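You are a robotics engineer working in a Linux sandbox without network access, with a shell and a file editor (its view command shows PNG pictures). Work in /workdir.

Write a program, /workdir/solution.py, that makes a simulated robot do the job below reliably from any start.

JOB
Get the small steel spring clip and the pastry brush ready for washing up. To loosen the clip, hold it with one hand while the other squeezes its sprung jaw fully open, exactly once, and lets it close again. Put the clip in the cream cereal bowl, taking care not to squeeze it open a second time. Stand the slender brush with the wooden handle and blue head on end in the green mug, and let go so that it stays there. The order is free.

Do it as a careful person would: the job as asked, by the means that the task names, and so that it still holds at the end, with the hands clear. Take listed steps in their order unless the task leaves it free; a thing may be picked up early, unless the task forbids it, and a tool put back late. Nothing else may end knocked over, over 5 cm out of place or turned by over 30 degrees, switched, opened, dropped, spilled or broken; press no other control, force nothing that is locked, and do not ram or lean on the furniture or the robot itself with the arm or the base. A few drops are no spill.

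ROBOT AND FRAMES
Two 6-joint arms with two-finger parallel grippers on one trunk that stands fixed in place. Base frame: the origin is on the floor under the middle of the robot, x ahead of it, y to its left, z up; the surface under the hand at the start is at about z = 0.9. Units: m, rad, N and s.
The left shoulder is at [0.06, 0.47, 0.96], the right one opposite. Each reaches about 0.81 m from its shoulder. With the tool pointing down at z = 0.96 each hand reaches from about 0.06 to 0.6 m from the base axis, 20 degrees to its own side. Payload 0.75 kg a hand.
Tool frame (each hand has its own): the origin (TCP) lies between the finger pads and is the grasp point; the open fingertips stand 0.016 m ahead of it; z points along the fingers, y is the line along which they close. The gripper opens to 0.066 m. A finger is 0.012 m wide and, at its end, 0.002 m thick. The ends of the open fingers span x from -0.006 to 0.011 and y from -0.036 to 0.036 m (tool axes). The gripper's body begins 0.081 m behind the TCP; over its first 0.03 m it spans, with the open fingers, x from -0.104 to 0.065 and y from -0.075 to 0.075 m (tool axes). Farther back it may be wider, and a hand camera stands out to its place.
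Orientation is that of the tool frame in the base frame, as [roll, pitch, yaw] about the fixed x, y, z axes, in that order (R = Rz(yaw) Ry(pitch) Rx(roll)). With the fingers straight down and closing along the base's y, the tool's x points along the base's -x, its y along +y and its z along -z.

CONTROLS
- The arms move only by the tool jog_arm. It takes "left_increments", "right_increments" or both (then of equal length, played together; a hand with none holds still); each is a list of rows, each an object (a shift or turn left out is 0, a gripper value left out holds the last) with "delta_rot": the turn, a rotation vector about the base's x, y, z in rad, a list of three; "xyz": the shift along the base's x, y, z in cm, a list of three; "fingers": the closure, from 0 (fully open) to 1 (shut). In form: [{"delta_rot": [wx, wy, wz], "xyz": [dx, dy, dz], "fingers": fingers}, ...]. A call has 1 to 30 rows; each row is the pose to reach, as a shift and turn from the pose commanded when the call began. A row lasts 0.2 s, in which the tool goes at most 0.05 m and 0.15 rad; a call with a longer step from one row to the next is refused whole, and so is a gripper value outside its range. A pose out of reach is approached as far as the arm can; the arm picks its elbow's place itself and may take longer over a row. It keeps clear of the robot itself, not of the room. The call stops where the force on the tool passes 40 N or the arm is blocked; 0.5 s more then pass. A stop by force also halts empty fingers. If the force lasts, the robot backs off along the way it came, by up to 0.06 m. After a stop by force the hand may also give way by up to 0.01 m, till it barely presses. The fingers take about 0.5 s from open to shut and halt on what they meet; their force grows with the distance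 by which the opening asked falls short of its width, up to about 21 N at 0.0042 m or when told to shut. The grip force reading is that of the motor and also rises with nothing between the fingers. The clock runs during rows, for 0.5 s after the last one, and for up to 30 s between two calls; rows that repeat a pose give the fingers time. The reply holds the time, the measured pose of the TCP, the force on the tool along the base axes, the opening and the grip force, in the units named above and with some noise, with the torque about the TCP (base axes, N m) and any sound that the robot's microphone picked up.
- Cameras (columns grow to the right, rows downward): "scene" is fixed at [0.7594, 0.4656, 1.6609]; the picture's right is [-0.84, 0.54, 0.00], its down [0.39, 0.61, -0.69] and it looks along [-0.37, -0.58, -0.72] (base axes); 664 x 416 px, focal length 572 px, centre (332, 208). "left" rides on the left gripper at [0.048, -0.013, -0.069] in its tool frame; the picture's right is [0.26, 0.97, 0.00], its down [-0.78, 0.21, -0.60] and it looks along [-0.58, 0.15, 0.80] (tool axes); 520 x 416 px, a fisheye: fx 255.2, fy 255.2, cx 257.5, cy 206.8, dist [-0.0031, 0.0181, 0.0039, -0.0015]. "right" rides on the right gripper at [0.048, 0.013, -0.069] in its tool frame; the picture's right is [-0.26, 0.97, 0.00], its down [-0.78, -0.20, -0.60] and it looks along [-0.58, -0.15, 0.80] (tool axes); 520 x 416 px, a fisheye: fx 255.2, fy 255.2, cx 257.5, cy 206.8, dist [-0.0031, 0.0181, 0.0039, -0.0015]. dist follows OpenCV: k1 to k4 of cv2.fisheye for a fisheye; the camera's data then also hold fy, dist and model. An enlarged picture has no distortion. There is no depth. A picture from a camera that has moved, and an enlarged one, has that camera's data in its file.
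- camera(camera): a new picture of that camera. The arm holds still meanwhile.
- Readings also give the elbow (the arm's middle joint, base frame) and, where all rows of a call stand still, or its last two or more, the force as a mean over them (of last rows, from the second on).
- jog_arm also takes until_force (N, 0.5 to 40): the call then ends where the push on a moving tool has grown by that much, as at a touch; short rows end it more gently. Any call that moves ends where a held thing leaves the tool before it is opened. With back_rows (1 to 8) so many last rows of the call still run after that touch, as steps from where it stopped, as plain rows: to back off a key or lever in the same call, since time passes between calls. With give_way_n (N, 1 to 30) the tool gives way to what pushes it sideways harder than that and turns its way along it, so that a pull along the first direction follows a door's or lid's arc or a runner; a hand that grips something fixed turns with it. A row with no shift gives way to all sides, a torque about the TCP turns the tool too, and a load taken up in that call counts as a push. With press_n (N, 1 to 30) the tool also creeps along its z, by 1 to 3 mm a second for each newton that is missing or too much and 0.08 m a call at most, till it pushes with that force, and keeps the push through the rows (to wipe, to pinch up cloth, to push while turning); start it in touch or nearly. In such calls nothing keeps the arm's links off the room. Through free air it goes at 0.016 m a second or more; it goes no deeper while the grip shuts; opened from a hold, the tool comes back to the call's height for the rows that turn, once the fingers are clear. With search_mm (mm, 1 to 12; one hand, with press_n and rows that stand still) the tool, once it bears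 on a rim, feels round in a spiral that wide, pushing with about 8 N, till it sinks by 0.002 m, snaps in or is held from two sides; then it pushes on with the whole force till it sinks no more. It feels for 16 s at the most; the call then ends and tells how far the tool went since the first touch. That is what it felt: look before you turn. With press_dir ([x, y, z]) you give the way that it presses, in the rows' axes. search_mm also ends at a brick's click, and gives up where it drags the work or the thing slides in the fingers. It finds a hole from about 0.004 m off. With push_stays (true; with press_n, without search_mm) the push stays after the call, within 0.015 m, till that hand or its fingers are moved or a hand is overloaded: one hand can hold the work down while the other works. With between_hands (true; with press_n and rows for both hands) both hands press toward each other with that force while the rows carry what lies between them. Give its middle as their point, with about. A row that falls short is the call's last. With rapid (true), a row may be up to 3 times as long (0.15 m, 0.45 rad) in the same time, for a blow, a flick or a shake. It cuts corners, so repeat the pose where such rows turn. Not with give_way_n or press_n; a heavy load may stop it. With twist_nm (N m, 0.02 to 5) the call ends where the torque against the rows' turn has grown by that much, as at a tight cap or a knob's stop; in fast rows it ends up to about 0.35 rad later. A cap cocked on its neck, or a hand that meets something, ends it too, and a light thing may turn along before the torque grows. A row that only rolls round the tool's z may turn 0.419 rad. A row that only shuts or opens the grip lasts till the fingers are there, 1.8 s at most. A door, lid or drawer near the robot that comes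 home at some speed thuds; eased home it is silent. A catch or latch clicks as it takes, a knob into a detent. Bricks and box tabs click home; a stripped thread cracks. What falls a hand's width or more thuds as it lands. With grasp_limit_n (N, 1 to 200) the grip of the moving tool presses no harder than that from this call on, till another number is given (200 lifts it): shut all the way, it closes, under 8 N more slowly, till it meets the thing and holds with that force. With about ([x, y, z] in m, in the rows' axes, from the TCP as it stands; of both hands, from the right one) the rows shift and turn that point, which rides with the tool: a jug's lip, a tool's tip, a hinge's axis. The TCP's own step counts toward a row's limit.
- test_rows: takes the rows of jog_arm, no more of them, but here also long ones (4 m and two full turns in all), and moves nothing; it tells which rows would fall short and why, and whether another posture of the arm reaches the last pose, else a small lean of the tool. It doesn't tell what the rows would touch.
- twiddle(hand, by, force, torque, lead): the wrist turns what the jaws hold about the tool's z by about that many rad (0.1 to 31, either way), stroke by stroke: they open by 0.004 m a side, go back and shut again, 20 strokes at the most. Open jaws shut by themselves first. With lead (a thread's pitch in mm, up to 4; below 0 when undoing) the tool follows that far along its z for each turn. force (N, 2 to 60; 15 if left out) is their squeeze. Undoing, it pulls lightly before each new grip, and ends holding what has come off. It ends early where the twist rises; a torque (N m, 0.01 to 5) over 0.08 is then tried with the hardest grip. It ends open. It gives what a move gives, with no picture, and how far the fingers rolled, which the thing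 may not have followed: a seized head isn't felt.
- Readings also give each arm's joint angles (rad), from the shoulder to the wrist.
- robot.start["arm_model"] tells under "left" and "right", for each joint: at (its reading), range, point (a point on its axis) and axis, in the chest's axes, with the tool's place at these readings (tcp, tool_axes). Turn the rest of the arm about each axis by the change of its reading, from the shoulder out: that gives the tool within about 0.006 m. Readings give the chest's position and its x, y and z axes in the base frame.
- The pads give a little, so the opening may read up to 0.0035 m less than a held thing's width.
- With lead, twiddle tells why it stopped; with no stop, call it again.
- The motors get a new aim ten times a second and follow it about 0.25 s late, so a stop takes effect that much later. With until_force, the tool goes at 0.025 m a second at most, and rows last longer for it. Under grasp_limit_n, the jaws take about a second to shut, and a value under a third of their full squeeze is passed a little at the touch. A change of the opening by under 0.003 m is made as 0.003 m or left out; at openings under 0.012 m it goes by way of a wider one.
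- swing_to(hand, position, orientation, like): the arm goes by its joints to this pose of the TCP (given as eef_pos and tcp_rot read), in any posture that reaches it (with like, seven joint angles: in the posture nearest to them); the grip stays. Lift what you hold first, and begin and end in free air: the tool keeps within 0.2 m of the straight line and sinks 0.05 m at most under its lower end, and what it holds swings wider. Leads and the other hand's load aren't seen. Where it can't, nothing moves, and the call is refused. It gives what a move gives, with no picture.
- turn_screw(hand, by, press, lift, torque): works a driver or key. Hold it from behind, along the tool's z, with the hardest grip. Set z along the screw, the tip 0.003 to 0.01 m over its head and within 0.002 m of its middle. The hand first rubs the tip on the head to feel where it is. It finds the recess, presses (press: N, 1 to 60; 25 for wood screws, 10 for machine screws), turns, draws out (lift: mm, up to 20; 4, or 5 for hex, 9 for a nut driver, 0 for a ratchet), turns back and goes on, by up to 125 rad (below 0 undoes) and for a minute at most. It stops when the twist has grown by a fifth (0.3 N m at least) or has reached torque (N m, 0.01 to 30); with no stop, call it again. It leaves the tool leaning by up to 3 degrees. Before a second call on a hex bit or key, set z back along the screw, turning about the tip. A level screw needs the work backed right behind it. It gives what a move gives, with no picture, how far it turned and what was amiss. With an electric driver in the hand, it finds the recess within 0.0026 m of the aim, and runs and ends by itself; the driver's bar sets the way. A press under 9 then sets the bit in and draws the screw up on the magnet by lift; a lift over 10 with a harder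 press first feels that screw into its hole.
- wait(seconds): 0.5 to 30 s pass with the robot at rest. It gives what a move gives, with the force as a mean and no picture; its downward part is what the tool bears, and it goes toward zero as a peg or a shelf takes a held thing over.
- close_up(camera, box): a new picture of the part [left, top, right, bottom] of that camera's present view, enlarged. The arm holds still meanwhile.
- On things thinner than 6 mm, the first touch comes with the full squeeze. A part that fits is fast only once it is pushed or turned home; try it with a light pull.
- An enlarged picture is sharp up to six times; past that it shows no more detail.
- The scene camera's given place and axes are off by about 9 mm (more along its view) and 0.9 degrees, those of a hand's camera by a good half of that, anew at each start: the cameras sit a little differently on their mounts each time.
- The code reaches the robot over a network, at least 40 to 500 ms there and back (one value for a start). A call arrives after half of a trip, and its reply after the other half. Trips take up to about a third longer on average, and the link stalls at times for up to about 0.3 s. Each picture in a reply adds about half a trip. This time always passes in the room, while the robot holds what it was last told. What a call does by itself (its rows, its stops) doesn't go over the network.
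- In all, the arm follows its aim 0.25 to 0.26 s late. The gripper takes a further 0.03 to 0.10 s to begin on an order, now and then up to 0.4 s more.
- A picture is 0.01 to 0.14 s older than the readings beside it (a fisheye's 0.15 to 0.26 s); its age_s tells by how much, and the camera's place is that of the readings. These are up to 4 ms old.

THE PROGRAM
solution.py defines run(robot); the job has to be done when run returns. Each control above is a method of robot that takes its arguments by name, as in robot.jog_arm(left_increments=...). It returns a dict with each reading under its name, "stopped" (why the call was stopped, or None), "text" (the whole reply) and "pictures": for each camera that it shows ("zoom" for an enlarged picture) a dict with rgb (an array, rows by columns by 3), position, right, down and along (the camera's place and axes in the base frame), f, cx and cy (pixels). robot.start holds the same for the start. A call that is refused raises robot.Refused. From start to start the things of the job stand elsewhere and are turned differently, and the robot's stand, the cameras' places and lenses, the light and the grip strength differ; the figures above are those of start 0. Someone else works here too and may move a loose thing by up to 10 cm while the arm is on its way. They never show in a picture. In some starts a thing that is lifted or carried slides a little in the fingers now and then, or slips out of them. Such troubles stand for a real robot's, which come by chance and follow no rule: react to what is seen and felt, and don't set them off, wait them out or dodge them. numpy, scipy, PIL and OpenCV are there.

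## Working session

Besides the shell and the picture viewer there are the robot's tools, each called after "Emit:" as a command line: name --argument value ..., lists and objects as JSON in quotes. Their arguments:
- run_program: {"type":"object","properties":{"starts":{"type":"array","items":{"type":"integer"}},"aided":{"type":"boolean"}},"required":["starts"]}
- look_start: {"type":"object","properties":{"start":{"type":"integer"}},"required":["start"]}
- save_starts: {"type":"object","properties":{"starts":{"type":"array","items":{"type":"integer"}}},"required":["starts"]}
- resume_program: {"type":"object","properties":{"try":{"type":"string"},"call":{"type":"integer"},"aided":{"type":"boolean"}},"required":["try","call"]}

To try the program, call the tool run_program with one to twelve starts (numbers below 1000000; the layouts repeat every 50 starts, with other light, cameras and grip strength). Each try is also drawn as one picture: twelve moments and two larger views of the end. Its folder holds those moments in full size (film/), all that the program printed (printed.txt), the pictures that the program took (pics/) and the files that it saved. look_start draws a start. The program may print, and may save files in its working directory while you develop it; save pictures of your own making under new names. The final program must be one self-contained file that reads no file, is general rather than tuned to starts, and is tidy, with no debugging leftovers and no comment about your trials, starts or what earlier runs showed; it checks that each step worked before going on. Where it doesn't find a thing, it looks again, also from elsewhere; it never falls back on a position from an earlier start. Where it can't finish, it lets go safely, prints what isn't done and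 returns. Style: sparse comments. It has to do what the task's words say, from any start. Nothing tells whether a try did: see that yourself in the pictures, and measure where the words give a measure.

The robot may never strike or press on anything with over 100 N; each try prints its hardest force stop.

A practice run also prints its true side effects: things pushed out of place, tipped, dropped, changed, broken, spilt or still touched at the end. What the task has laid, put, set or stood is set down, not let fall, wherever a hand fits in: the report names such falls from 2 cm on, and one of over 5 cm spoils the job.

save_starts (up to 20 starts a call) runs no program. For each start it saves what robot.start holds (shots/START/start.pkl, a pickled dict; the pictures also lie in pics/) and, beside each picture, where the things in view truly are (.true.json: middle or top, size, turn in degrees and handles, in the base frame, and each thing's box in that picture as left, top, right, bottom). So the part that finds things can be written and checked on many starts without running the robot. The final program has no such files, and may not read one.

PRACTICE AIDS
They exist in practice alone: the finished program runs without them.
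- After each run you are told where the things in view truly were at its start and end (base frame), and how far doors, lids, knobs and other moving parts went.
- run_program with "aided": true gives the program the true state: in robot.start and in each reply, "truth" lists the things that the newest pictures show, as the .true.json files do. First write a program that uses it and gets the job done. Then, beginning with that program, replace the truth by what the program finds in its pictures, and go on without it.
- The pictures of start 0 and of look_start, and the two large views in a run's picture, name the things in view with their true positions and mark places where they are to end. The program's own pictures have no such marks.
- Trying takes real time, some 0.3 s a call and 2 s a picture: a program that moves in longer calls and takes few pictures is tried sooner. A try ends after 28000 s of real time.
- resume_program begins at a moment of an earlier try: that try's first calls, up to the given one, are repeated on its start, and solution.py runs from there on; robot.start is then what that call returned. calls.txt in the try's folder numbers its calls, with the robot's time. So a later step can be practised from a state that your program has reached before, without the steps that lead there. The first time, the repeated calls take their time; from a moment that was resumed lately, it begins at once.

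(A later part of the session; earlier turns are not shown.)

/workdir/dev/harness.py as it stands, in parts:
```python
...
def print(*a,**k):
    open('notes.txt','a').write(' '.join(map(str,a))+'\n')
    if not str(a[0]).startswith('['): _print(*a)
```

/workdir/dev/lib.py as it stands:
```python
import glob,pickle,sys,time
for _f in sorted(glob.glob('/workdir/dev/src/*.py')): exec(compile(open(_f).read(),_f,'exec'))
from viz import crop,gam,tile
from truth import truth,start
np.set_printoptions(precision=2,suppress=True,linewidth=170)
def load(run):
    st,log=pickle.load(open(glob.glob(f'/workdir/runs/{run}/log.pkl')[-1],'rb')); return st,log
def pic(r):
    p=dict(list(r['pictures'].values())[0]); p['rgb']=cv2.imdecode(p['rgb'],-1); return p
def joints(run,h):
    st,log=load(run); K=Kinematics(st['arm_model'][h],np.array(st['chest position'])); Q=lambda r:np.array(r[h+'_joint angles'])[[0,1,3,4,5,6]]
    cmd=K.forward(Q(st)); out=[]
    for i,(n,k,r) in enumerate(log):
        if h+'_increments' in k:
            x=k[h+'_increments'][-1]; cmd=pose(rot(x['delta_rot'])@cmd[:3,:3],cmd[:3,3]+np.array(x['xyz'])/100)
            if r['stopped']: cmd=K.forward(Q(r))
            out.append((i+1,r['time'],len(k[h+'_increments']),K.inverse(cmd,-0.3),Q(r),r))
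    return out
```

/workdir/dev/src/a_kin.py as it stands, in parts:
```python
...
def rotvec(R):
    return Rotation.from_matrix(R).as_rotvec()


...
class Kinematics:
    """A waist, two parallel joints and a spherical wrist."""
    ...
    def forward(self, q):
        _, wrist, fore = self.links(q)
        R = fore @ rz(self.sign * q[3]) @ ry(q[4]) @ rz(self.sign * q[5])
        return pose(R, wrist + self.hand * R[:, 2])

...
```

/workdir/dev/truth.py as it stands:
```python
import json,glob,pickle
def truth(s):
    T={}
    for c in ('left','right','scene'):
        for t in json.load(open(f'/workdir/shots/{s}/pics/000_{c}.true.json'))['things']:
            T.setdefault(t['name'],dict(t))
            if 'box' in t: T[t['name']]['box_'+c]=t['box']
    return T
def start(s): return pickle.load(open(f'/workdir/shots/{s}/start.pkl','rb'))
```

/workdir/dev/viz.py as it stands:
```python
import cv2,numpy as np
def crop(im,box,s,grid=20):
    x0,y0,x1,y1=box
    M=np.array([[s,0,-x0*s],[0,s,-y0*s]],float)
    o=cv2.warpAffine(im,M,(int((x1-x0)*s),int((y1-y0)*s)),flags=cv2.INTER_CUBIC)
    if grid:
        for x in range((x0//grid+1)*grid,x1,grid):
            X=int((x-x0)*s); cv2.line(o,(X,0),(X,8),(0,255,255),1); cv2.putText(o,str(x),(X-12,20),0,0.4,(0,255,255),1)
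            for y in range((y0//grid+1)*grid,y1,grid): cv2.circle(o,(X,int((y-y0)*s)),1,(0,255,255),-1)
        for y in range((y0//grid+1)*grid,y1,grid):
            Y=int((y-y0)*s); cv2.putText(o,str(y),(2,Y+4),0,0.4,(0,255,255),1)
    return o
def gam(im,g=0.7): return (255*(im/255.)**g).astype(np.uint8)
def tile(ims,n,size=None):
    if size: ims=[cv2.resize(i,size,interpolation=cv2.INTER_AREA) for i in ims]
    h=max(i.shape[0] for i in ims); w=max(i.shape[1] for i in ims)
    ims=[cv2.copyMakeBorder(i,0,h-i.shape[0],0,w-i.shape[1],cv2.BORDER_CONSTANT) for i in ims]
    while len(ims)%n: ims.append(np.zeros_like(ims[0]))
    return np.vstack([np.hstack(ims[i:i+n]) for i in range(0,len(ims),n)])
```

View /workdir/dev/v.png

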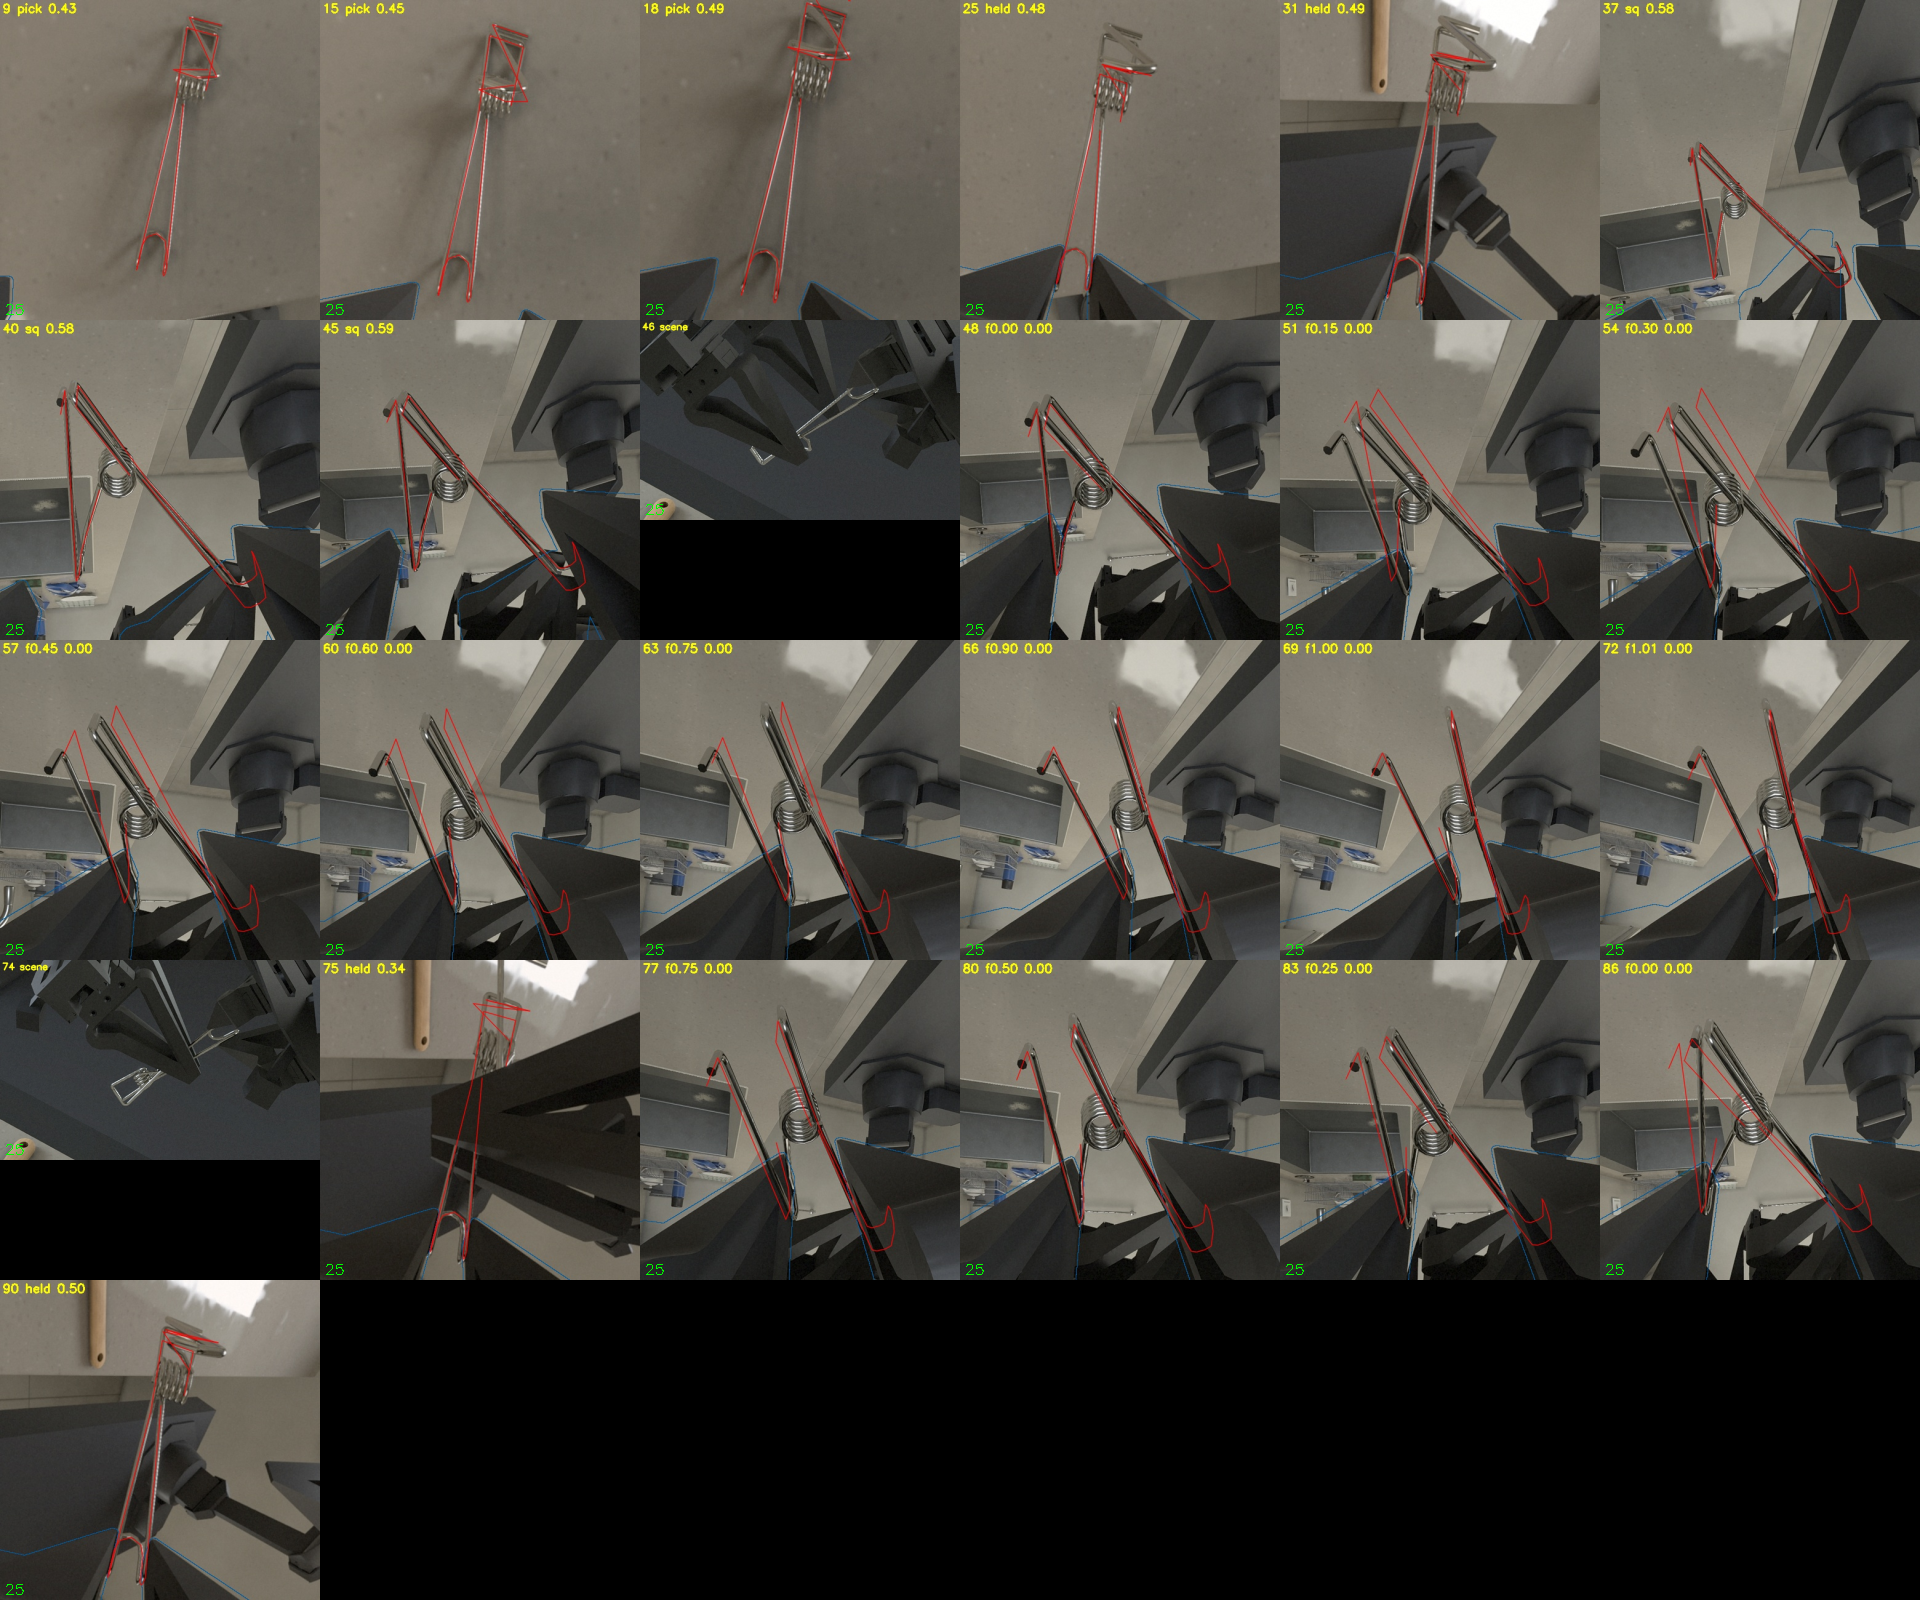

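View /workdir/start0/pics/000_scene.png

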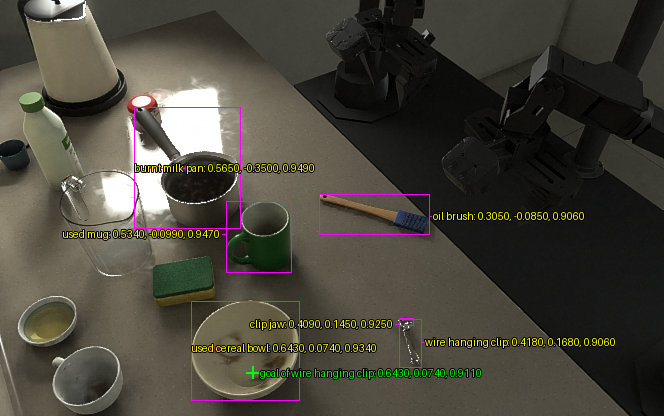

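```bash
cd /workdir/dev; cat > t.py <<'E'
from lib import *
np.set_printoptions(precision=1,suppress=True,linewidth=200,formatter={'float':lambda x:'%7.1f'%x})
for h in ('left','right'):
    J=joints('007_start25',h); print(h)
    for a,b in zip(J,J[1:]):
        if b[3] is None or a[3] is None: continue
        print(b[0],'%5.1f %2d'%(b[1],b[2]),'dcmd',1e3*(b[3]-a[3]),'dq',1e3*(b[4]-a[4]),'off',1e3*(b[3]-b[4]))
E
python t.py; cat exp1.py | head -70
```

```text
left
5  15.3  6 dcmd [   -2.4    53.7   149.3   -12.1  -211.4    50.9] dq [   -3.0    17.0   159.0   -11.0  -211.0    40.0] off [   -6.1     9.2    17.1     2.4   -50.7     0.4]
6  16.6  3 dcmd [    5.1     8.7   -29.3    -1.1    -0.4     0.7] dq [    0.0     9.0   -19.0    -2.0    -2.0     1.0] off [   -1.1     8.9     6.8     3.2   -49.1     0.2]
7  17.9  3 dcmd [    4.6    -2.7    28.8     7.7    12.6    -2.3] dq [    5.0     2.0    10.0     4.0    14.0     2.0] off [   -1.5     4.2    25.7     6.9   -50.4    -4.1]
8  19.2  3 dcmd [  -12.9   -20.7    -6.4   -10.0   -23.5   -10.4] dq [  -11.0     0.0     2.0     0.0   -23.0   -14.0] off [   -3.4   -16.5    17.3    -3.0   -50.9    -0.5]
10  24.0  5 dcmd [  -22.5    67.6    63.2    15.5  -160.0    52.2] dq [  -21.0    38.0    60.0    12.0  -155.0    49.0] off [   -4.9    13.2    20.5     0.4   -55.9     2.7]
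11  25.4  3 dcmd [   -1.5     8.8   -21.8   -23.7    -5.0   -17.2] dq [   -1.0    11.0   -11.0   -19.0    -3.0   -17.0] off [   -5.3    11.0     9.8    -4.3   -58.0     2.5]
12  26.6  3 dcmd [   -0.5   -19.5    27.9    22.5    -2.0    20.2] dq [   -4.0     0.0    18.0    19.0    -7.0    15.0] off [   -1.8    -8.5    19.7    -0.9   -53.0     7.8]
13  28.2  3 dcmd [   12.0   -12.9   -29.0   -23.7    16.0   -15.2] dq [   16.0    -5.0   -16.0   -31.0    12.0    -1.0] off [   -5.8   -16.4     6.7     6.4   -49.0    -6.4]
14  30.1  5 dcmd [    0.0     0.0     0.0     0.0     0.0     0.0] dq [    0.0    -2.0    -5.0    10.0     3.0    -6.0] off [   -5.8   -14.4    11.7    -3.6   -52.0    -0.4]
16  33.4  5 dcmd [   24.9    87.0    51.7  -102.5   -73.6   120.5] dq [   16.0    61.0    38.0   -89.0   -66.0    98.0] off [    3.1    11.6    25.4   -17.2   -59.6    22.1]
17  34.7  3 dcmd [    8.9    -0.5    -7.8   -23.5     3.8    18.3] dq [   10.0     2.0     0.0   -26.0     0.0    19.0] off [    2.0     9.1    17.7   -14.7   -55.8    21.4]
19  37.6  4 dcmd [  -27.0     4.3    40.5    16.9   -84.4     4.8] dq [  -17.0     0.0    37.0    10.0   -77.0    16.0] off [   -8.1    13.4    21.2    -7.8   -63.2    10.2]
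20  39.1  4 dcmd [   -1.5     3.9   -22.9   -20.3    -4.0   -21.4] dq [   -2.0     5.0    -7.0   -15.0   -12.0   -16.0] off [   -7.6    12.3     5.2   -13.1   -55.2     4.8]
21  40.6  4 dcmd [    4.3   -10.2    23.2    21.9    19.1    15.0] dq [    0.0     0.0    10.0    22.0    12.0     7.0] off [   -3.2     2.1    18.4   -13.1   -48.1    12.8]
22  42.3  5 dcmd [    4.3   -10.2   -25.9   -27.3   -15.0   -12.4] dq [    5.0    -2.0   -14.0   -26.0    -7.0   -10.0] off [   -3.9    -6.1     6.4   -14.4   -56.2    10.5]
23  44.2  5 dcmd [    0.0     0.0     0.0     0.0     0.0     0.0] dq [    2.0     0.0    -3.0    -3.0     0.0     0.0] off [   -5.9    -6.1     9.4   -11.4   -56.2    10.5]
24  46.5  8 dcmd [  -12.2  -135.5  -216.5   125.0   347.9  -138.4] dq [  -14.0  -117.0  -224.0   108.0   344.0  -128.0] off [   -4.1   -24.6    16.9     5.6   -52.2     0.1]
26  51.6 11 dcmd [ -339.3   358.6  -611.9  1118.9   339.4  -149.1] dq [ -339.0   341.0  -619.0  1101.0   321.0  -122.0] off [   -4.4    -7.0    23.9    23.5   -33.9   -27.1]
27  52.9  3 dcmd [   -0.3   -38.5    26.6    17.9    18.4   -27.1] dq [   -2.0    -6.0    12.0    16.0    21.0   -17.0] off [   -2.7   -39.6    38.6    25.4   -36.5   -37.2]
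28  54.2  3 dcmd [   10.2    -4.5   -24.5     1.9   -13.7   -10.1] dq [    6.0    -1.0   -12.0     7.0    -5.0   -18.0] off [    1.5   -43.0    26.1    20.3   -45.2   -29.4]
29  55.5  3 dcmd [  -12.8    -3.5    26.6   -18.7    13.4    18.1] dq [   -7.0    -6.0    17.0   -14.0     3.0    14.0] off [   -4.2   -40.5    35.7    15.5   -34.8   -25.3]
30  56.8  3 dcmd [   11.2    22.8   -29.5    22.5    -5.7   -16.3] dq [    5.0     0.0   -23.0    10.0     0.0   -12.0] off [    2.0   -17.7    29.2    28.0   -40.5   -29.6]
right
32  62.8 19 dcmd [  103.3   627.2  -552.1   874.7  -553.8 -1713.3] dq [   94.0   634.0  -562.0   873.0  -529.0 -1691.0] off [   11.6   -16.7    28.6    -8.1   -41.8   -20.9]
33  64.3  4 dcmd [   16.4   -49.8    46.9   -29.4   -43.5   -20.7] dq [   16.0   -11.0    35.0   -23.0   -38.0   -32.0] off [   12.0   -55.6    40.5   -14.5   -47.2    -9.6]
34  65.8  4 dcmd [    0.4   -10.8   -27.2    20.8    -5.5    21.5] dq [    0.0    -8.0   -19.0    13.0    -6.0    21.0] off [   12.4   -58.3    32.2    -6.7   -46.7    -9.0]
35  67.3  4 dcmd [    0.4    -2.8    30.9   -19.4     4.9   -19.9] dq [    0.0   -13.0    36.0    -9.0    -5.0   -24.0] off [   12.7   -48.1    27.1   -17.2   -36.8    -4.9]
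36  68.6  3 dcmd [    0.4    38.3   -44.2    16.8    12.2    24.5] dq [    2.0     0.0   -35.0     5.0     5.0    24.0] off [   11.1    -9.8    17.8    -5.4   -29.5    -4.4]
38  71.7  5 dcmd [    0.0     0.0     0.0     0.0     0.0     0.0] dq [    0.0     6.0    -5.0     9.0     7.0     2.0] off [   11.1   -15.8    22.8   -14.4   -36.5    -6.4]
39  73.7  6 dcmd [   47.5    61.0   -97.5   -93.9     7.1   -28.6] dq [   47.0    61.0  -105.0   -91.0    11.0   -23.0] off [   11.6   -15.8    30.3   -17.3   -40.4   -12.0]
41  77.0  6 dcmd [   46.2    55.6   -45.5   -44.6   -42.1    52.4] dq [   42.0    54.0   -38.0   -40.0   -39.0    37.0] off [   15.8   -14.2    22.8   -21.9   -43.5     3.4]
42  78.3  3 dcmd [    4.2     1.6    -7.5    -4.6    19.0     5.2] dq [    7.0     3.0   -12.0    -9.0    11.0    14.0] off [   13.0   -15.7    27.4   -17.5   -35.4    -5.4]
43  79.6  3 dcmd [  -11.3   -12.9    24.1    18.0   -14.1   -19.0] dq [   -6.0     2.0    10.0    14.0    -4.0   -16.0] off [    7.8   -30.5    41.5   -13.4   -45.5    -8.4]
44  81.1  4 dcmd [   11.7   -20.0   -25.0   -23.2     8.8    17.4] dq [    4.0    -2.0    -9.0   -15.0     6.0    14.0] off [   15.5   -48.6    25.4   -21.6   -42.7    -4.9]
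47  84.5  4 dcmd [  -10.6   -17.8    73.2    48.8   -46.9   -47.2] dq [   -4.0   -19.0    67.0    38.0   -48.0   -45.0] off [    8.9   -47.4    31.7   -10.9   -41.6    -7.2]
50  88.3  5 dcmd [   10.2    42.4   -58.8     1.7    43.8   -45.9] dq [    4.0     7.0   -47.0     0.0    39.0   -40.0] off [   15.1   -12.0    19.9    -9.2   -36.8   -13.0]
53  91.6  5 dcmd [  -10.8    20.5   -18.1     5.5    17.9   -59.2] dq [   -4.0    28.0   -37.0     9.0    24.0   -55.0] off [    8.2   -19.5    38.8   -12.7   -42.9   -17.2]
56  94.7  5 dcmd [   10.2     5.5    -6.9    -4.2    18.2   -57.0] dq [    4.0     7.0   -12.0    -9.0    23.0   -52.0] off [   14.4   -21.0    43.9    -7.9   -47.7   -22.2]
59  98.0  5 dcmd [  -19.4    35.0   -66.9    23.9    68.7   -38.8] dq [   -5.0    14.0   -23.0    16.0    21.0   -61.0] off [   -0.0    -0.0     0.0     0.0    -0.0    -0.0]
62 101.2  5 dcmd [    7.4    24.4   -33.3   -10.2    29.0   -53.6] dq [    1.0    16.0   -35.0   -11.0    31.0   -47.0] off [    6.4     8.4     1.7     0.8    -2.0    -6.6]
65 104.4  5 dcmd [   -4.4    -1.4    -8.7    15.2    16.0   -56.4] dq [    2.0     7.0    -7.0    16.0    14.0   -63.0] off [   -0.0    -0.0     0.0     0.0    -0.0    -0.0]
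68 107.7  5 dcmd [    4.5    23.2   -35.0   -13.7    25.9   -29.7] dq [    2.0    15.0   -38.0   -11.0    28.0   -23.0] off [    2.5     8.2     3.0    -2.7    -2.1    -6.7]
71 110.8  5 dcmd [   -9.7   -33.9    32.3    17.7   -18.7    -1.6] dq [   -2.0    -3.0    16.0     9.0   -12.0    -3.0] off [   -5.3   -22.6    19.2     6.0    -8.8    -5.3]
76 115.8  6 dcmd [    1.0   -24.7    40.5   -20.0   -37.5    97.7] dq [   -2.0   -26.0    54.0   -10.0   -40.0    92.0] off [   -2.3   -21.3     5.7    -4.0    -6.3     0.4]
79 119.3  6 dcmd [    9.4   -20.2    29.5     3.6   -38.6    82.5] dq [    2.0   -11.0    21.0   -11.0   -37.0    88.0] off [    5.1   -30.5    14.3    10.6    -8.0    -5.1]
82 122.8  6 dcmd [   -3.2   -30.9    51.5    16.6   -42.2    82.6] dq [    4.0   -33.0    61.0    12.0   -50.0    85.0] off [   -2.0   -28.4     4.8    15.3    -0.2    -7.6]
85 126.2  6 dcmd [   -9.8   -19.8    33.7   -26.4   -32.1    87.0] dq [   -2.0   -26.0    43.0   -15.0   -35.0    75.0] off [   -9.9   -22.3    -4.5     3.8     2.8     4.4]
88 129.3  4 dcmd [   -4.2    44.0   -46.2    12.9    20.8    15.9] dq [   -9.0     0.0   -33.0     1.0    17.0    21.0] off [   -5.1    21.8   -17.7    15.7     6.6    -0.7]
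89 132.2 11 dcmd [  -94.3  -115.1    54.8    34.5   112.3   -31.4] dq [  -94.0   -63.0    21.0    35.0   126.0   -19.0] off [   -5.4   -30.3    16.1    15.2    -7.1   -13.1]

import pickle
def run(robot):
    st=robot.start
    log=[]
    K={h:Kinematics(st['arm_model'][h],np.array(st['chest position'])) for h in SIDE}
    def meas(r,h): return pose(Rotation.from_euler('xyz',r[h+'_tcp_rot']).as_matrix(),r[h+'_eef_pos'])
    cmd={h:meas(st,h) for h in SIDE}
    last=[st]
    def go(h,T,f=None,hold=0,tag=''):
        d,a=gap(cmd[h],T); n=int(max(d/0.03,a/0.12))+1
        path=[between(cmd[h],T,(i+1)/n) for i in range(n)]+[T]*hold
        for i in range(0,len(path),30):
            rows=[{'xyz':list(100*(P[:3,3]-cmd[h][:3,3])),'delta_rot':list(rotvec(P[:3,:3]@cmd[h][:3,:3].T))} for P in path[i:i+30]]
            if f is not None:
                for x in rows: x['fingers']=f
            r=robot.jog_arm(**{h+'_increments':rows}); cmd[h]=path[i:i+30][-1]
            if r['stopped']: print('STOP',r['stopped'])
        last[0]=r
        log.append(('move',tag,h,T,r)); return r
    def proj(p,P):
        d=P-p['position']; x,y,z=d@p['right'],d@p['down'],d@p['along']
        r=np.hypot(x,y); th=np.arctan2(r,z); k=p['dist']
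        td=th*(1+k[0]*th**2+k[1]*th**4+k[2]*th**6+k[3]*th**8)
        return np.array([p['cx']+p['f']*td*x/r,p['cy']+p['fy']*td*y/r])
    def zoom(h,box,tag):
        r=robot.close_up(camera=h,box=[int(b) for b in box]); log.append(('zoom',tag,h,box,r,last[0]))
    D=ry(np.pi)
    T={t['name']:t for t in st['truth']}
    c=np.array(T['wire hanging clip']['centre'])+[0,0,0.01]
    go('right',pose(D,[0.3,-0.35,1.15]))
    P=pose(D,[0.33,0.25,1.02]); go('left',P)
    for ax in range(3):
        for s in [1]*6+[-1]*10+[1]*4:
            P=shifted(P,np.eye(3)[ax]*0.003*s); go('left',P,tag='step')
    log.append(('move','wait','left',P,robot.wait(seconds=3)))
    for ax in range(3):
        for s in [1]*3+[-1]*6+[1]*3:
            P=pose(rot(np.eye(3)[ax]*0.015*s)@P[:3,:3],P[:3,3]); go('left',P,tag='step')
    go('right',pose(D,[0.33,-0.35,1.05]))
    for h in SIDE:
        for f in (0,0.4,0.8,1,0):
            go(h,cmd[h],f,hold=4)
            zoom(h,[130,80,390,340],'finger')
            log.append(('cam','finger',h,None,robot.camera(camera=h),last[0]))
    pickle.dump((st,log),open('log.pkl','wb'))
    # the left hand seen by the right one
    R=np.c_[[0,0,-1],[1,0,0],[0,-1,0]].astype(float)
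    A=pose(rx(np.radians(35))@R,[0.30,0.07,1.12])
    go('left',A,0)
    R2=np.c_[[0,0,-1],[-1,0,0],[0,1,0]].astype(float)
    B=pose(rx(np.radians(-25))@R2,[0.30,-0.08,1.13])
    go('right',pose(D,[0.3,-0.25,1.15]))
    go('right',B,0)
    for roll in (0,-45,-90,-135):
        go('left',A@pose(rz(np.radians(roll))),0.5)
        zoom('right',[130,80,390,340],'hand')
        r=robot.camera(camera='scene'); log.append(('cam','hand','scene',None,r,last[0]))
        p=r['pictures']['scene']; d=apply(A,[0,0,-0.06])-p['position']; u=np.array([p['cx']+p['f']*(d@p['right'])/(d@p['along']),p['cy']+p['f']*(d@p['down'])/(d@p['along'])])
        zoom('scene',[max(0,u[0]-100),max(0,u[1]-100),min(664,u[0]+100),u[1]+100],'hand')
    pickle.dump((st,log),open('log.pkl','wb'))
```

```bash
cd /workdir/dev; cat > t.py <<'E'
from lib import *
np.set_printoptions(precision=1,suppress=True,linewidth=200,formatter={'float':lambda x:'%6.1f'%x})
st,log=load('007_start25')
for h in ('left','right'):
    J=joints('007_start25',h); print(h, st[h+'_tcp_rot'], st[h+'_joint angles'])
    K=Kinematics(st['arm_model'][h],np.array(st['chest position']))
    for b in J:
        if b[3] is None: continue
        A,B=K.forward(b[3]),K.forward(b[4]); r=rotvec(A[:3,:3]@B[:3,:3].T)
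        if b[0]<60: print(b[0],'q',np.degrees(b[4]),'dp',1e3*(A[:3,3]-B[:3,3]),'base',1e3*r,'tool',1e3*r@B[:3,:3],'off',1e3*(b[3]-b[4]))
for n,k,r in log[:6]:
    if 'left_joint angles' in r: print(r['time'],r['left_joint angles'],r['right_joint angles'])
print(log[58][2]['text'])
E
python t.py
```

```text
left [3.133, -0.007, 3.14] [1.042, 0.264, 0.0, 0.895, 0.003, 1.993, 1.04]
4 q [  58.1  -11.4  109.8  -13.6   68.3 -139.2] dp [   1.2   -0.6    2.4] base [ -41.4  -23.1  -14.3] tool [ -33.3   36.6    2.7] off [  -6.7  -27.5   26.8    3.5  -50.2  -10.5]
5 q [  57.9  -10.4  118.9  -14.2   56.2 -136.9] dp [   2.8   -3.8   -6.5] base [ -22.8   -6.8   -4.4] tool [ -19.2   14.5   -2.3] off [  -6.1    9.2   17.1    2.4  -50.7    0.4]
6 q [  57.9   -9.9  117.8  -14.3   56.1 -136.8] dp [   2.7   -7.2   -2.9] base [ -30.7  -11.1   -9.2] tool [ -26.3   21.3    0.1] off [  -1.1    8.9    6.8    3.2  -49.1    0.2]
7 q [  58.2   -9.8  118.4  -14.1   56.9 -136.7] dp [  -0.5   -2.9   -7.9] base [ -20.5   -1.6  -11.5] tool [ -21.3    8.9    4.7] off [  -1.5    4.2   25.7    6.9  -50.4   -4.1]
8 q [  57.6   -9.8  118.5  -14.1   55.6 -137.5] dp [   2.5   -3.5    2.7] base [ -41.3  -25.2   -9.9] tool [ -30.8   38.6   -0.7] off [  -3.4  -16.5   17.3   -3.0  -50.9   -0.5]
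10 q [  56.4   -7.6  121.9  -13.4   46.7 -134.7] dp [   2.0   -3.2   -8.2] base [ -21.4   -6.1   -4.2] tool [ -18.7   12.5   -2.0] off [  -4.9   13.2   20.5    0.4  -55.9    2.7]
11 q [  56.3   -7.0  121.3  -14.5   46.5 -135.7] dp [   4.6   -6.0   -3.5] base [ -31.4  -17.3   -7.4] tool [ -24.9   26.9   -0.7] off [  -5.3   11.0    9.8   -4.3  -58.0    2.5]
12 q [  56.1   -7.0  122.3  -13.4   46.1 -134.8] dp [   1.3   -3.6   -0.2] base [ -38.5  -17.2   -2.5] tool [ -30.2   28.8   -7.0] off [  -1.8   -8.5   19.7   -0.9  -53.0    7.8]
13 q [  57.0   -7.3  121.4  -15.2   46.8 -134.9] dp [   3.2   -5.9    6.7] base [ -51.4  -23.3   -9.1] tool [ -40.8   39.7   -5.1] off [  -5.8  -16.4    6.7    6.4  -49.0   -6.4]
14 q [  57.0   -7.4  121.1  -14.6   47.0 -135.2] dp [   3.8   -4.5    4.8] base [ -45.2  -27.4   -8.2] tool [ -33.9   41.3   -2.8] off [  -5.8  -14.4   11.7   -3.6  -52.0   -0.4]
16 q [  57.9   -3.9  123.3  -19.7   43.2 -129.6] dp [  -0.3   -3.4   -8.6] base [ -21.9  -10.2   -9.3] tool [ -19.4   16.9    2.1] off [   3.1   11.6   25.4  -17.2  -59.6   22.1]
17 q [  58.5   -3.8  123.3  -21.2   43.2 -128.5] dp [   0.7   -4.9   -5.5] base [ -28.4  -11.7   -7.7] tool [ -23.7   20.8   -2.0] off [   2.0    9.1   17.7  -14.7  -55.8   21.4]
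19 q [  57.5   -3.8  125.4  -20.6   38.8 -127.6] dp [   2.1   -2.8   -7.7] base [ -27.5   -6.5   -5.9] tool [ -24.3   15.1   -3.9] off [  -8.1   13.4   21.2   -7.8  -63.2   10.2]
20 q [  57.4   -3.5  125.0  -21.5   38.1 -128.5] dp [   5.0   -5.9   -2.4] base [ -30.1  -17.4  -12.5] tool [ -25.6   26.5    2.8] off [  -7.6   12.3    5.2  -13.1  -55.2    4.8]
21 q [  57.4   -3.5  125.6  -20.2   38.8 -128.1] dp [   1.4   -2.2   -3.4] base [ -24.5  -12.5   -6.5] tool [ -20.2   19.7   -1.0] off [  -3.2    2.1   18.4  -13.1  -48.1   12.8]
22 q [  57.7   -3.6  124.8  -21.7   38.4 -128.7] dp [   4.2   -7.1    4.3] base [ -47.1  -26.6  -12.4] tool [ -36.7   41.6   -2.3] off [  -3.9   -6.1    6.4  -14.4  -56.2   10.5]
23 q [  57.8   -3.6  124.6  -21.9   38.4 -128.7] dp [   3.9   -5.9    3.2] base [ -46.0  -22.8   -8.9] tool [ -35.3   37.9   -5.8] off [  -5.9   -6.1    9.4  -11.4  -56.2   10.5]
24 q [  57.0  -10.3  111.8  -15.7   58.1 -136.0] dp [   1.3   -3.6    6.4] base [ -53.2  -24.8   -8.5] tool [ -42.2   40.8   -8.6] off [  -4.1  -24.6   16.9    5.6  -52.2    0.1]
26 q [  37.6    9.2   76.3   47.4   76.5 -143.0] dp [   2.6   -1.7   -0.4] base [ -29.0   -9.6   10.9] tool [ -30.2    9.9    6.3] off [  -4.4   -7.0   23.9   23.5  -33.9  -27.1]
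27 q [  37.5    8.9   77.0   48.3   77.7 -144.0] dp [  -3.8    2.0    9.6] base [ -45.3  -31.2    5.3] tool [ -42.3   18.2   30.4] off [  -2.7  -39.6   38.6   25.4  -36.5  -37.2]
28 q [  37.8    8.8   76.3   48.7   77.4 -145.0] dp [  -3.2    0.4   15.5] base [ -53.3  -44.8   12.8] tool [ -50.1   32.6   37.9] off [   1.5  -43.0   26.1   20.3  -45.2  -29.4]
29 q [  37.4    8.5   77.3   47.9   77.6 -144.2] dp [  -2.6    3.4    9.5] base [ -36.3  -30.6   13.1] tool [ -35.9   25.1   22.5] off [  -4.2  -40.5   35.7   15.5  -34.8  -25.3]
30 q [  37.7    8.5   76.0   48.5   77.6 -144.9] dp [  -1.2   -2.9    3.7] base [ -39.9  -15.6    7.9] tool [ -39.0   11.6   15.8] off [   2.0  -17.7   29.2   28.0  -40.5  -29.6]
right [-3.131, -0.007, -3.14] [1.054, 0.435, 0.0, 0.627, 0.002, 2.094, 1.052]
1 q [  35.0  -10.3   83.3    0.2  106.9   35.0] dp [   0.2   -1.4   -2.5] base [  -3.0  -12.1   -1.9] tool [   3.0  -12.1    1.9] off [   2.3  -10.0   18.7   -9.8  -17.0    1.4]
32 q [  40.4   26.0   51.1   50.2   76.6  -61.9] dp [  -1.3    3.8    0.6] base [  13.1  -28.9   -9.8] tool [  25.3   -6.6  -20.5] off [  11.6  -16.7   28.6   -8.1  -41.8  -20.9]
33 q [  41.3   25.4   53.1   48.9   74.4  -63.7] dp [  -6.3   -2.0   17.0] base [  27.3  -47.0  -20.3] tool [  46.2  -15.9  -31.3] off [  12.0  -55.6   40.5  -14.5  -47.2   -9.6]
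34 q [  41.3   24.9   52.0   49.6   74.1  -62.5] dp [  -7.9   -1.8   22.9] base [  40.4  -48.4  -18.9] tool [  46.4  -29.0  -36.6] off [  12.4  -58.3   32.2   -6.7  -46.7   -9.0]
35 q [  41.3   24.2   54.1   49.1   73.8  -63.9] dp [  -6.6   -1.6   16.7] base [  22.8  -45.1  -15.2] tool [  40.1  -12.1  -32.1] off [  12.7  -48.1   27.1  -17.2  -36.8   -4.9]
36 q [  41.4   24.2   52.1   49.4   74.1  -62.5] dp [  -2.0    3.8    0.3] base [   8.2  -12.0   -9.5] tool [  15.4   -5.3   -6.1] off [  11.1   -9.8   17.8   -5.4  -29.5   -4.4]
38 q [  41.4   24.5   51.8   49.9   74.5  -62.4] dp [  -1.0    2.8    1.1] base [   6.6  -22.7  -15.8] tool [  26.1   -1.3  -11.4] off [  11.1  -15.8   22.8  -14.4  -36.5   -6.4]
39 q [  44.1   28.0   45.8   44.7   75.1  -63.7] dp [  -0.6    3.2   -1.1] base [   5.5  -26.2  -13.2] tool [  26.2    3.0  -13.9] off [  11.6  -15.8   30.3  -17.3  -40.4  -12.0]
41 q [  46.5   31.1   43.6   42.4   72.9  -61.6] dp [  -1.5    4.9    1.0] base [   7.7  -23.5  -19.9] tool [  30.8    0.4   -7.6] off [  15.8  -14.2   22.8  -21.9  -43.5    3.4]
42 q [  46.9   31.3   42.9   41.9   73.5  -60.8] dp [  -2.1    3.3   -0.1] base [   4.5  -22.1  -10.9] tool [  22.3    2.3  -11.2] off [  13.0  -15.7   27.4  -17.5  -35.4   -5.4]
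43 q [  46.6   31.4   43.5   42.7   73.3  -61.7] dp [  -0.7    0.4    4.6] base [  14.2  -25.9  -20.3] tool [  34.0   -5.1  -10.2] off [   7.8  -30.5   41.5  -13.4  -45.5   -8.4]
44 q [  46.8   31.3   43.0   41.8   73.6  -60.9] dp [  -6.1   -0.2   20.3] base [  32.5  -50.8  -14.6] tool [  48.1  -17.0  -35.3] off [  15.5  -48.6   25.4  -21.6  -42.7   -4.9]
47 q [  46.6   30.2   46.8   44.0   70.9  -63.5] dp [  -4.1   -1.8   18.0] base [  31.7  -39.9  -17.5] tool [  43.2  -18.8  -26.3] off [   8.9  -47.4   31.7  -10.9  -41.6   -7.2]
50 q [  46.8   30.6   44.1   44.0   73.1  -65.8] dp [  -3.3    5.3    1.6] base [  14.3  -24.7   -4.3] tool [  20.6   -5.3  -19.5] off [  15.1  -12.0   19.9   -9.2  -36.8  -13.0]
53 q [  46.6   32.2   42.0   44.5   74.5  -68.9] dp [   0.2    2.2   -1.1] base [   8.3  -24.7  -13.9] tool [  26.4    3.3  -12.8] off [   8.2  -19.5   38.8  -12.7  -42.9  -17.2]
56 q [  46.8   32.6   41.3   44.0   75.8  -71.9] dp [  -3.4    4.6   -1.0] base [  13.4  -24.3   -6.2] tool [  22.2   -1.2  -17.7] off [  14.4  -21.0   43.9   -7.9  -47.7  -22.2]
59 q [  46.5   33.4   40.0   44.9   77.0  -75.4] dp [   0.0    0.0    0.0] base [  -0.0   -0.0   -0.0] tool [   0.0    0.0    0.0] off [  -0.0   -0.0    0.0    0.0   -0.0   -0.0]
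2.3 [1.042, 0.264, 0.0, 0.894, 0.002, 1.997, 1.04] [0.611, -0.18, 0.0, 1.454, 0.003, 1.866, 0.611]
13.4 [1.014, -0.199, 0.0, 1.916, -0.237, 1.192, -2.429] [0.607, -0.185, 0.0, 1.461, 0.003, 1.862, 0.609]
15.3 [1.011, -0.182, 0.0, 2.075, -0.248, 0.981, -2.389] [0.607, -0.185, 0.0, 1.463, 0.003, 1.862, 0.609]
16.6 [1.011, -0.173, 0.0, 2.056, -0.25, 0.979, -2.388] [0.607, -0.185, 0.0, 1.463, 0.003, 1.861, 0.609]
time: 98.0
left_eef_pos: [0.3305, 0.0731, 1.1538]
left_tcp_rot: [2.264, 0.237, -0.112]
left_force: [-0.3, 0.1, -1.4]
left_mean force: [-1.69, 0.52, -0.41]
left_torque: [-0.06, -0.09, 0.09]
left_gripper_width: 0.0118
left_grip_force: 32.7
left_joint angles: [0.661, 0.15, 0.0, 1.319, 0.85, 1.358, -2.532]
left_elbow: [0.142, 0.4061, 1.2478]
right_eef_pos: [0.3628, 0.0488, 1.1439]
right_tcp_rot: [-2.752, 0.869, -0.807]
right_force: [11.0, 10.8, 8.0]
right_mean force: [-14.05, -13.9, -8.27]
right_torque: [-0.22, 0.08, 0.13]
right_gripper_width: 0.0244
right_grip_force: 1.3
right_joint angles: [0.812, 0.583, 0.0, 0.698, 0.784, 1.344, -1.316]
right_elbow: [0.2082, -0.3141, 1.1781]
right joints allow a turn about the tool's z of: [4.363, -1.745]
chest position: [0.0002, -0.0003, 0.9599]
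chest axes: [[1.0, 0.0, 0.0], [0.0, 1.0, 0.0], [0.0, 0.0, 1.0]]
stopped in row 4 (right hand): the held thing left the tool; the commanded pose is now the measured one
```

```bash
cd /workdir/dev; cat > t.py <<'E'
from lib import *
ims=[]
for s in (1,3,6,10,14,21):
    st=start(s)
    for c in ('scene','left','right'):
        ims.append(cv2.resize(st['pictures'][c]['rgb'][:,:,::-1],None,fx=0.8,fy=0.8,interpolation=cv2.INTER_AREA))
cv2.imwrite('v.png',tile(ims,3))
st,log=load('007_start25')
for n,k,r in log[:48]:
    if n=='close_up': print(k,pic(r)['rgb'].shape,pic(r)['f'])
for nm in ('used cereal bowl','used mug','oil brush'):
    print(nm,np.unique([truth(s)[nm]['size'] for s in range(50) if nm in truth(s)],axis=0))
print(truth(1).keys())
print(st['arm_model']['left']['range'])
E
python t.py
```

```text
{'camera': 'left', 'box': [110, 50, 410, 320]} (520, 520, 3) 334.7
{'camera': 'right', 'box': [110, 50, 410, 320]} (520, 520, 3) 334.7
{'camera': 'left', 'box': [209, 0, 327, 165]} (520, 520, 3) 571.8
{'camera': 'left', 'box': [208, 0, 312, 173]} (520, 520, 3) 560.4
{'camera': 'left', 'box': [215, 0, 339, 197]} (520, 520, 3) 495.4
{'camera': 'left', 'box': [205, 0, 358, 220]} (520, 520, 3) 444.9
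{'camera': 'left', 'box': [210, 0, 336, 210]} (520, 520, 3) 473.9
{'camera': 'right', 'box': [160, 2, 360, 190]} (520, 520, 3) 485.6
{'camera': 'right', 'box': [181, 37, 362, 212]} (520, 520, 3) 590.3
{'camera': 'right', 'box': [144, 38, 385, 257]} (520, 520, 3) 427.8
{'camera': 'scene', 'box': [316, 97, 407, 187]} (416, 664, 3) 2603.7
{'camera': 'right', 'box': [143, 46, 385, 263]} (520, 520, 3) 432.9
used cereal bowl [[0.15 0.15 0.07]]
used mug [[0.12 0.08 0.1 ]]
oil brush [[0.21 0.04 0.01]]
dict_keys(['wire hanging clip', 'clip jaw', 'used cereal bowl', 'oil brush', 'used mug', 'burnt milk pan', 'used teaspoon', 'cutlery unit drawer'])
[[-3.05433, 3.05433], [-1.81514, 1.22173], [0.0, 0.0], [0.03491, 3.10669], [-3.05433, 3.05433], [-1.8326, 2.19911], [-3.05433, 3.05433]]
```

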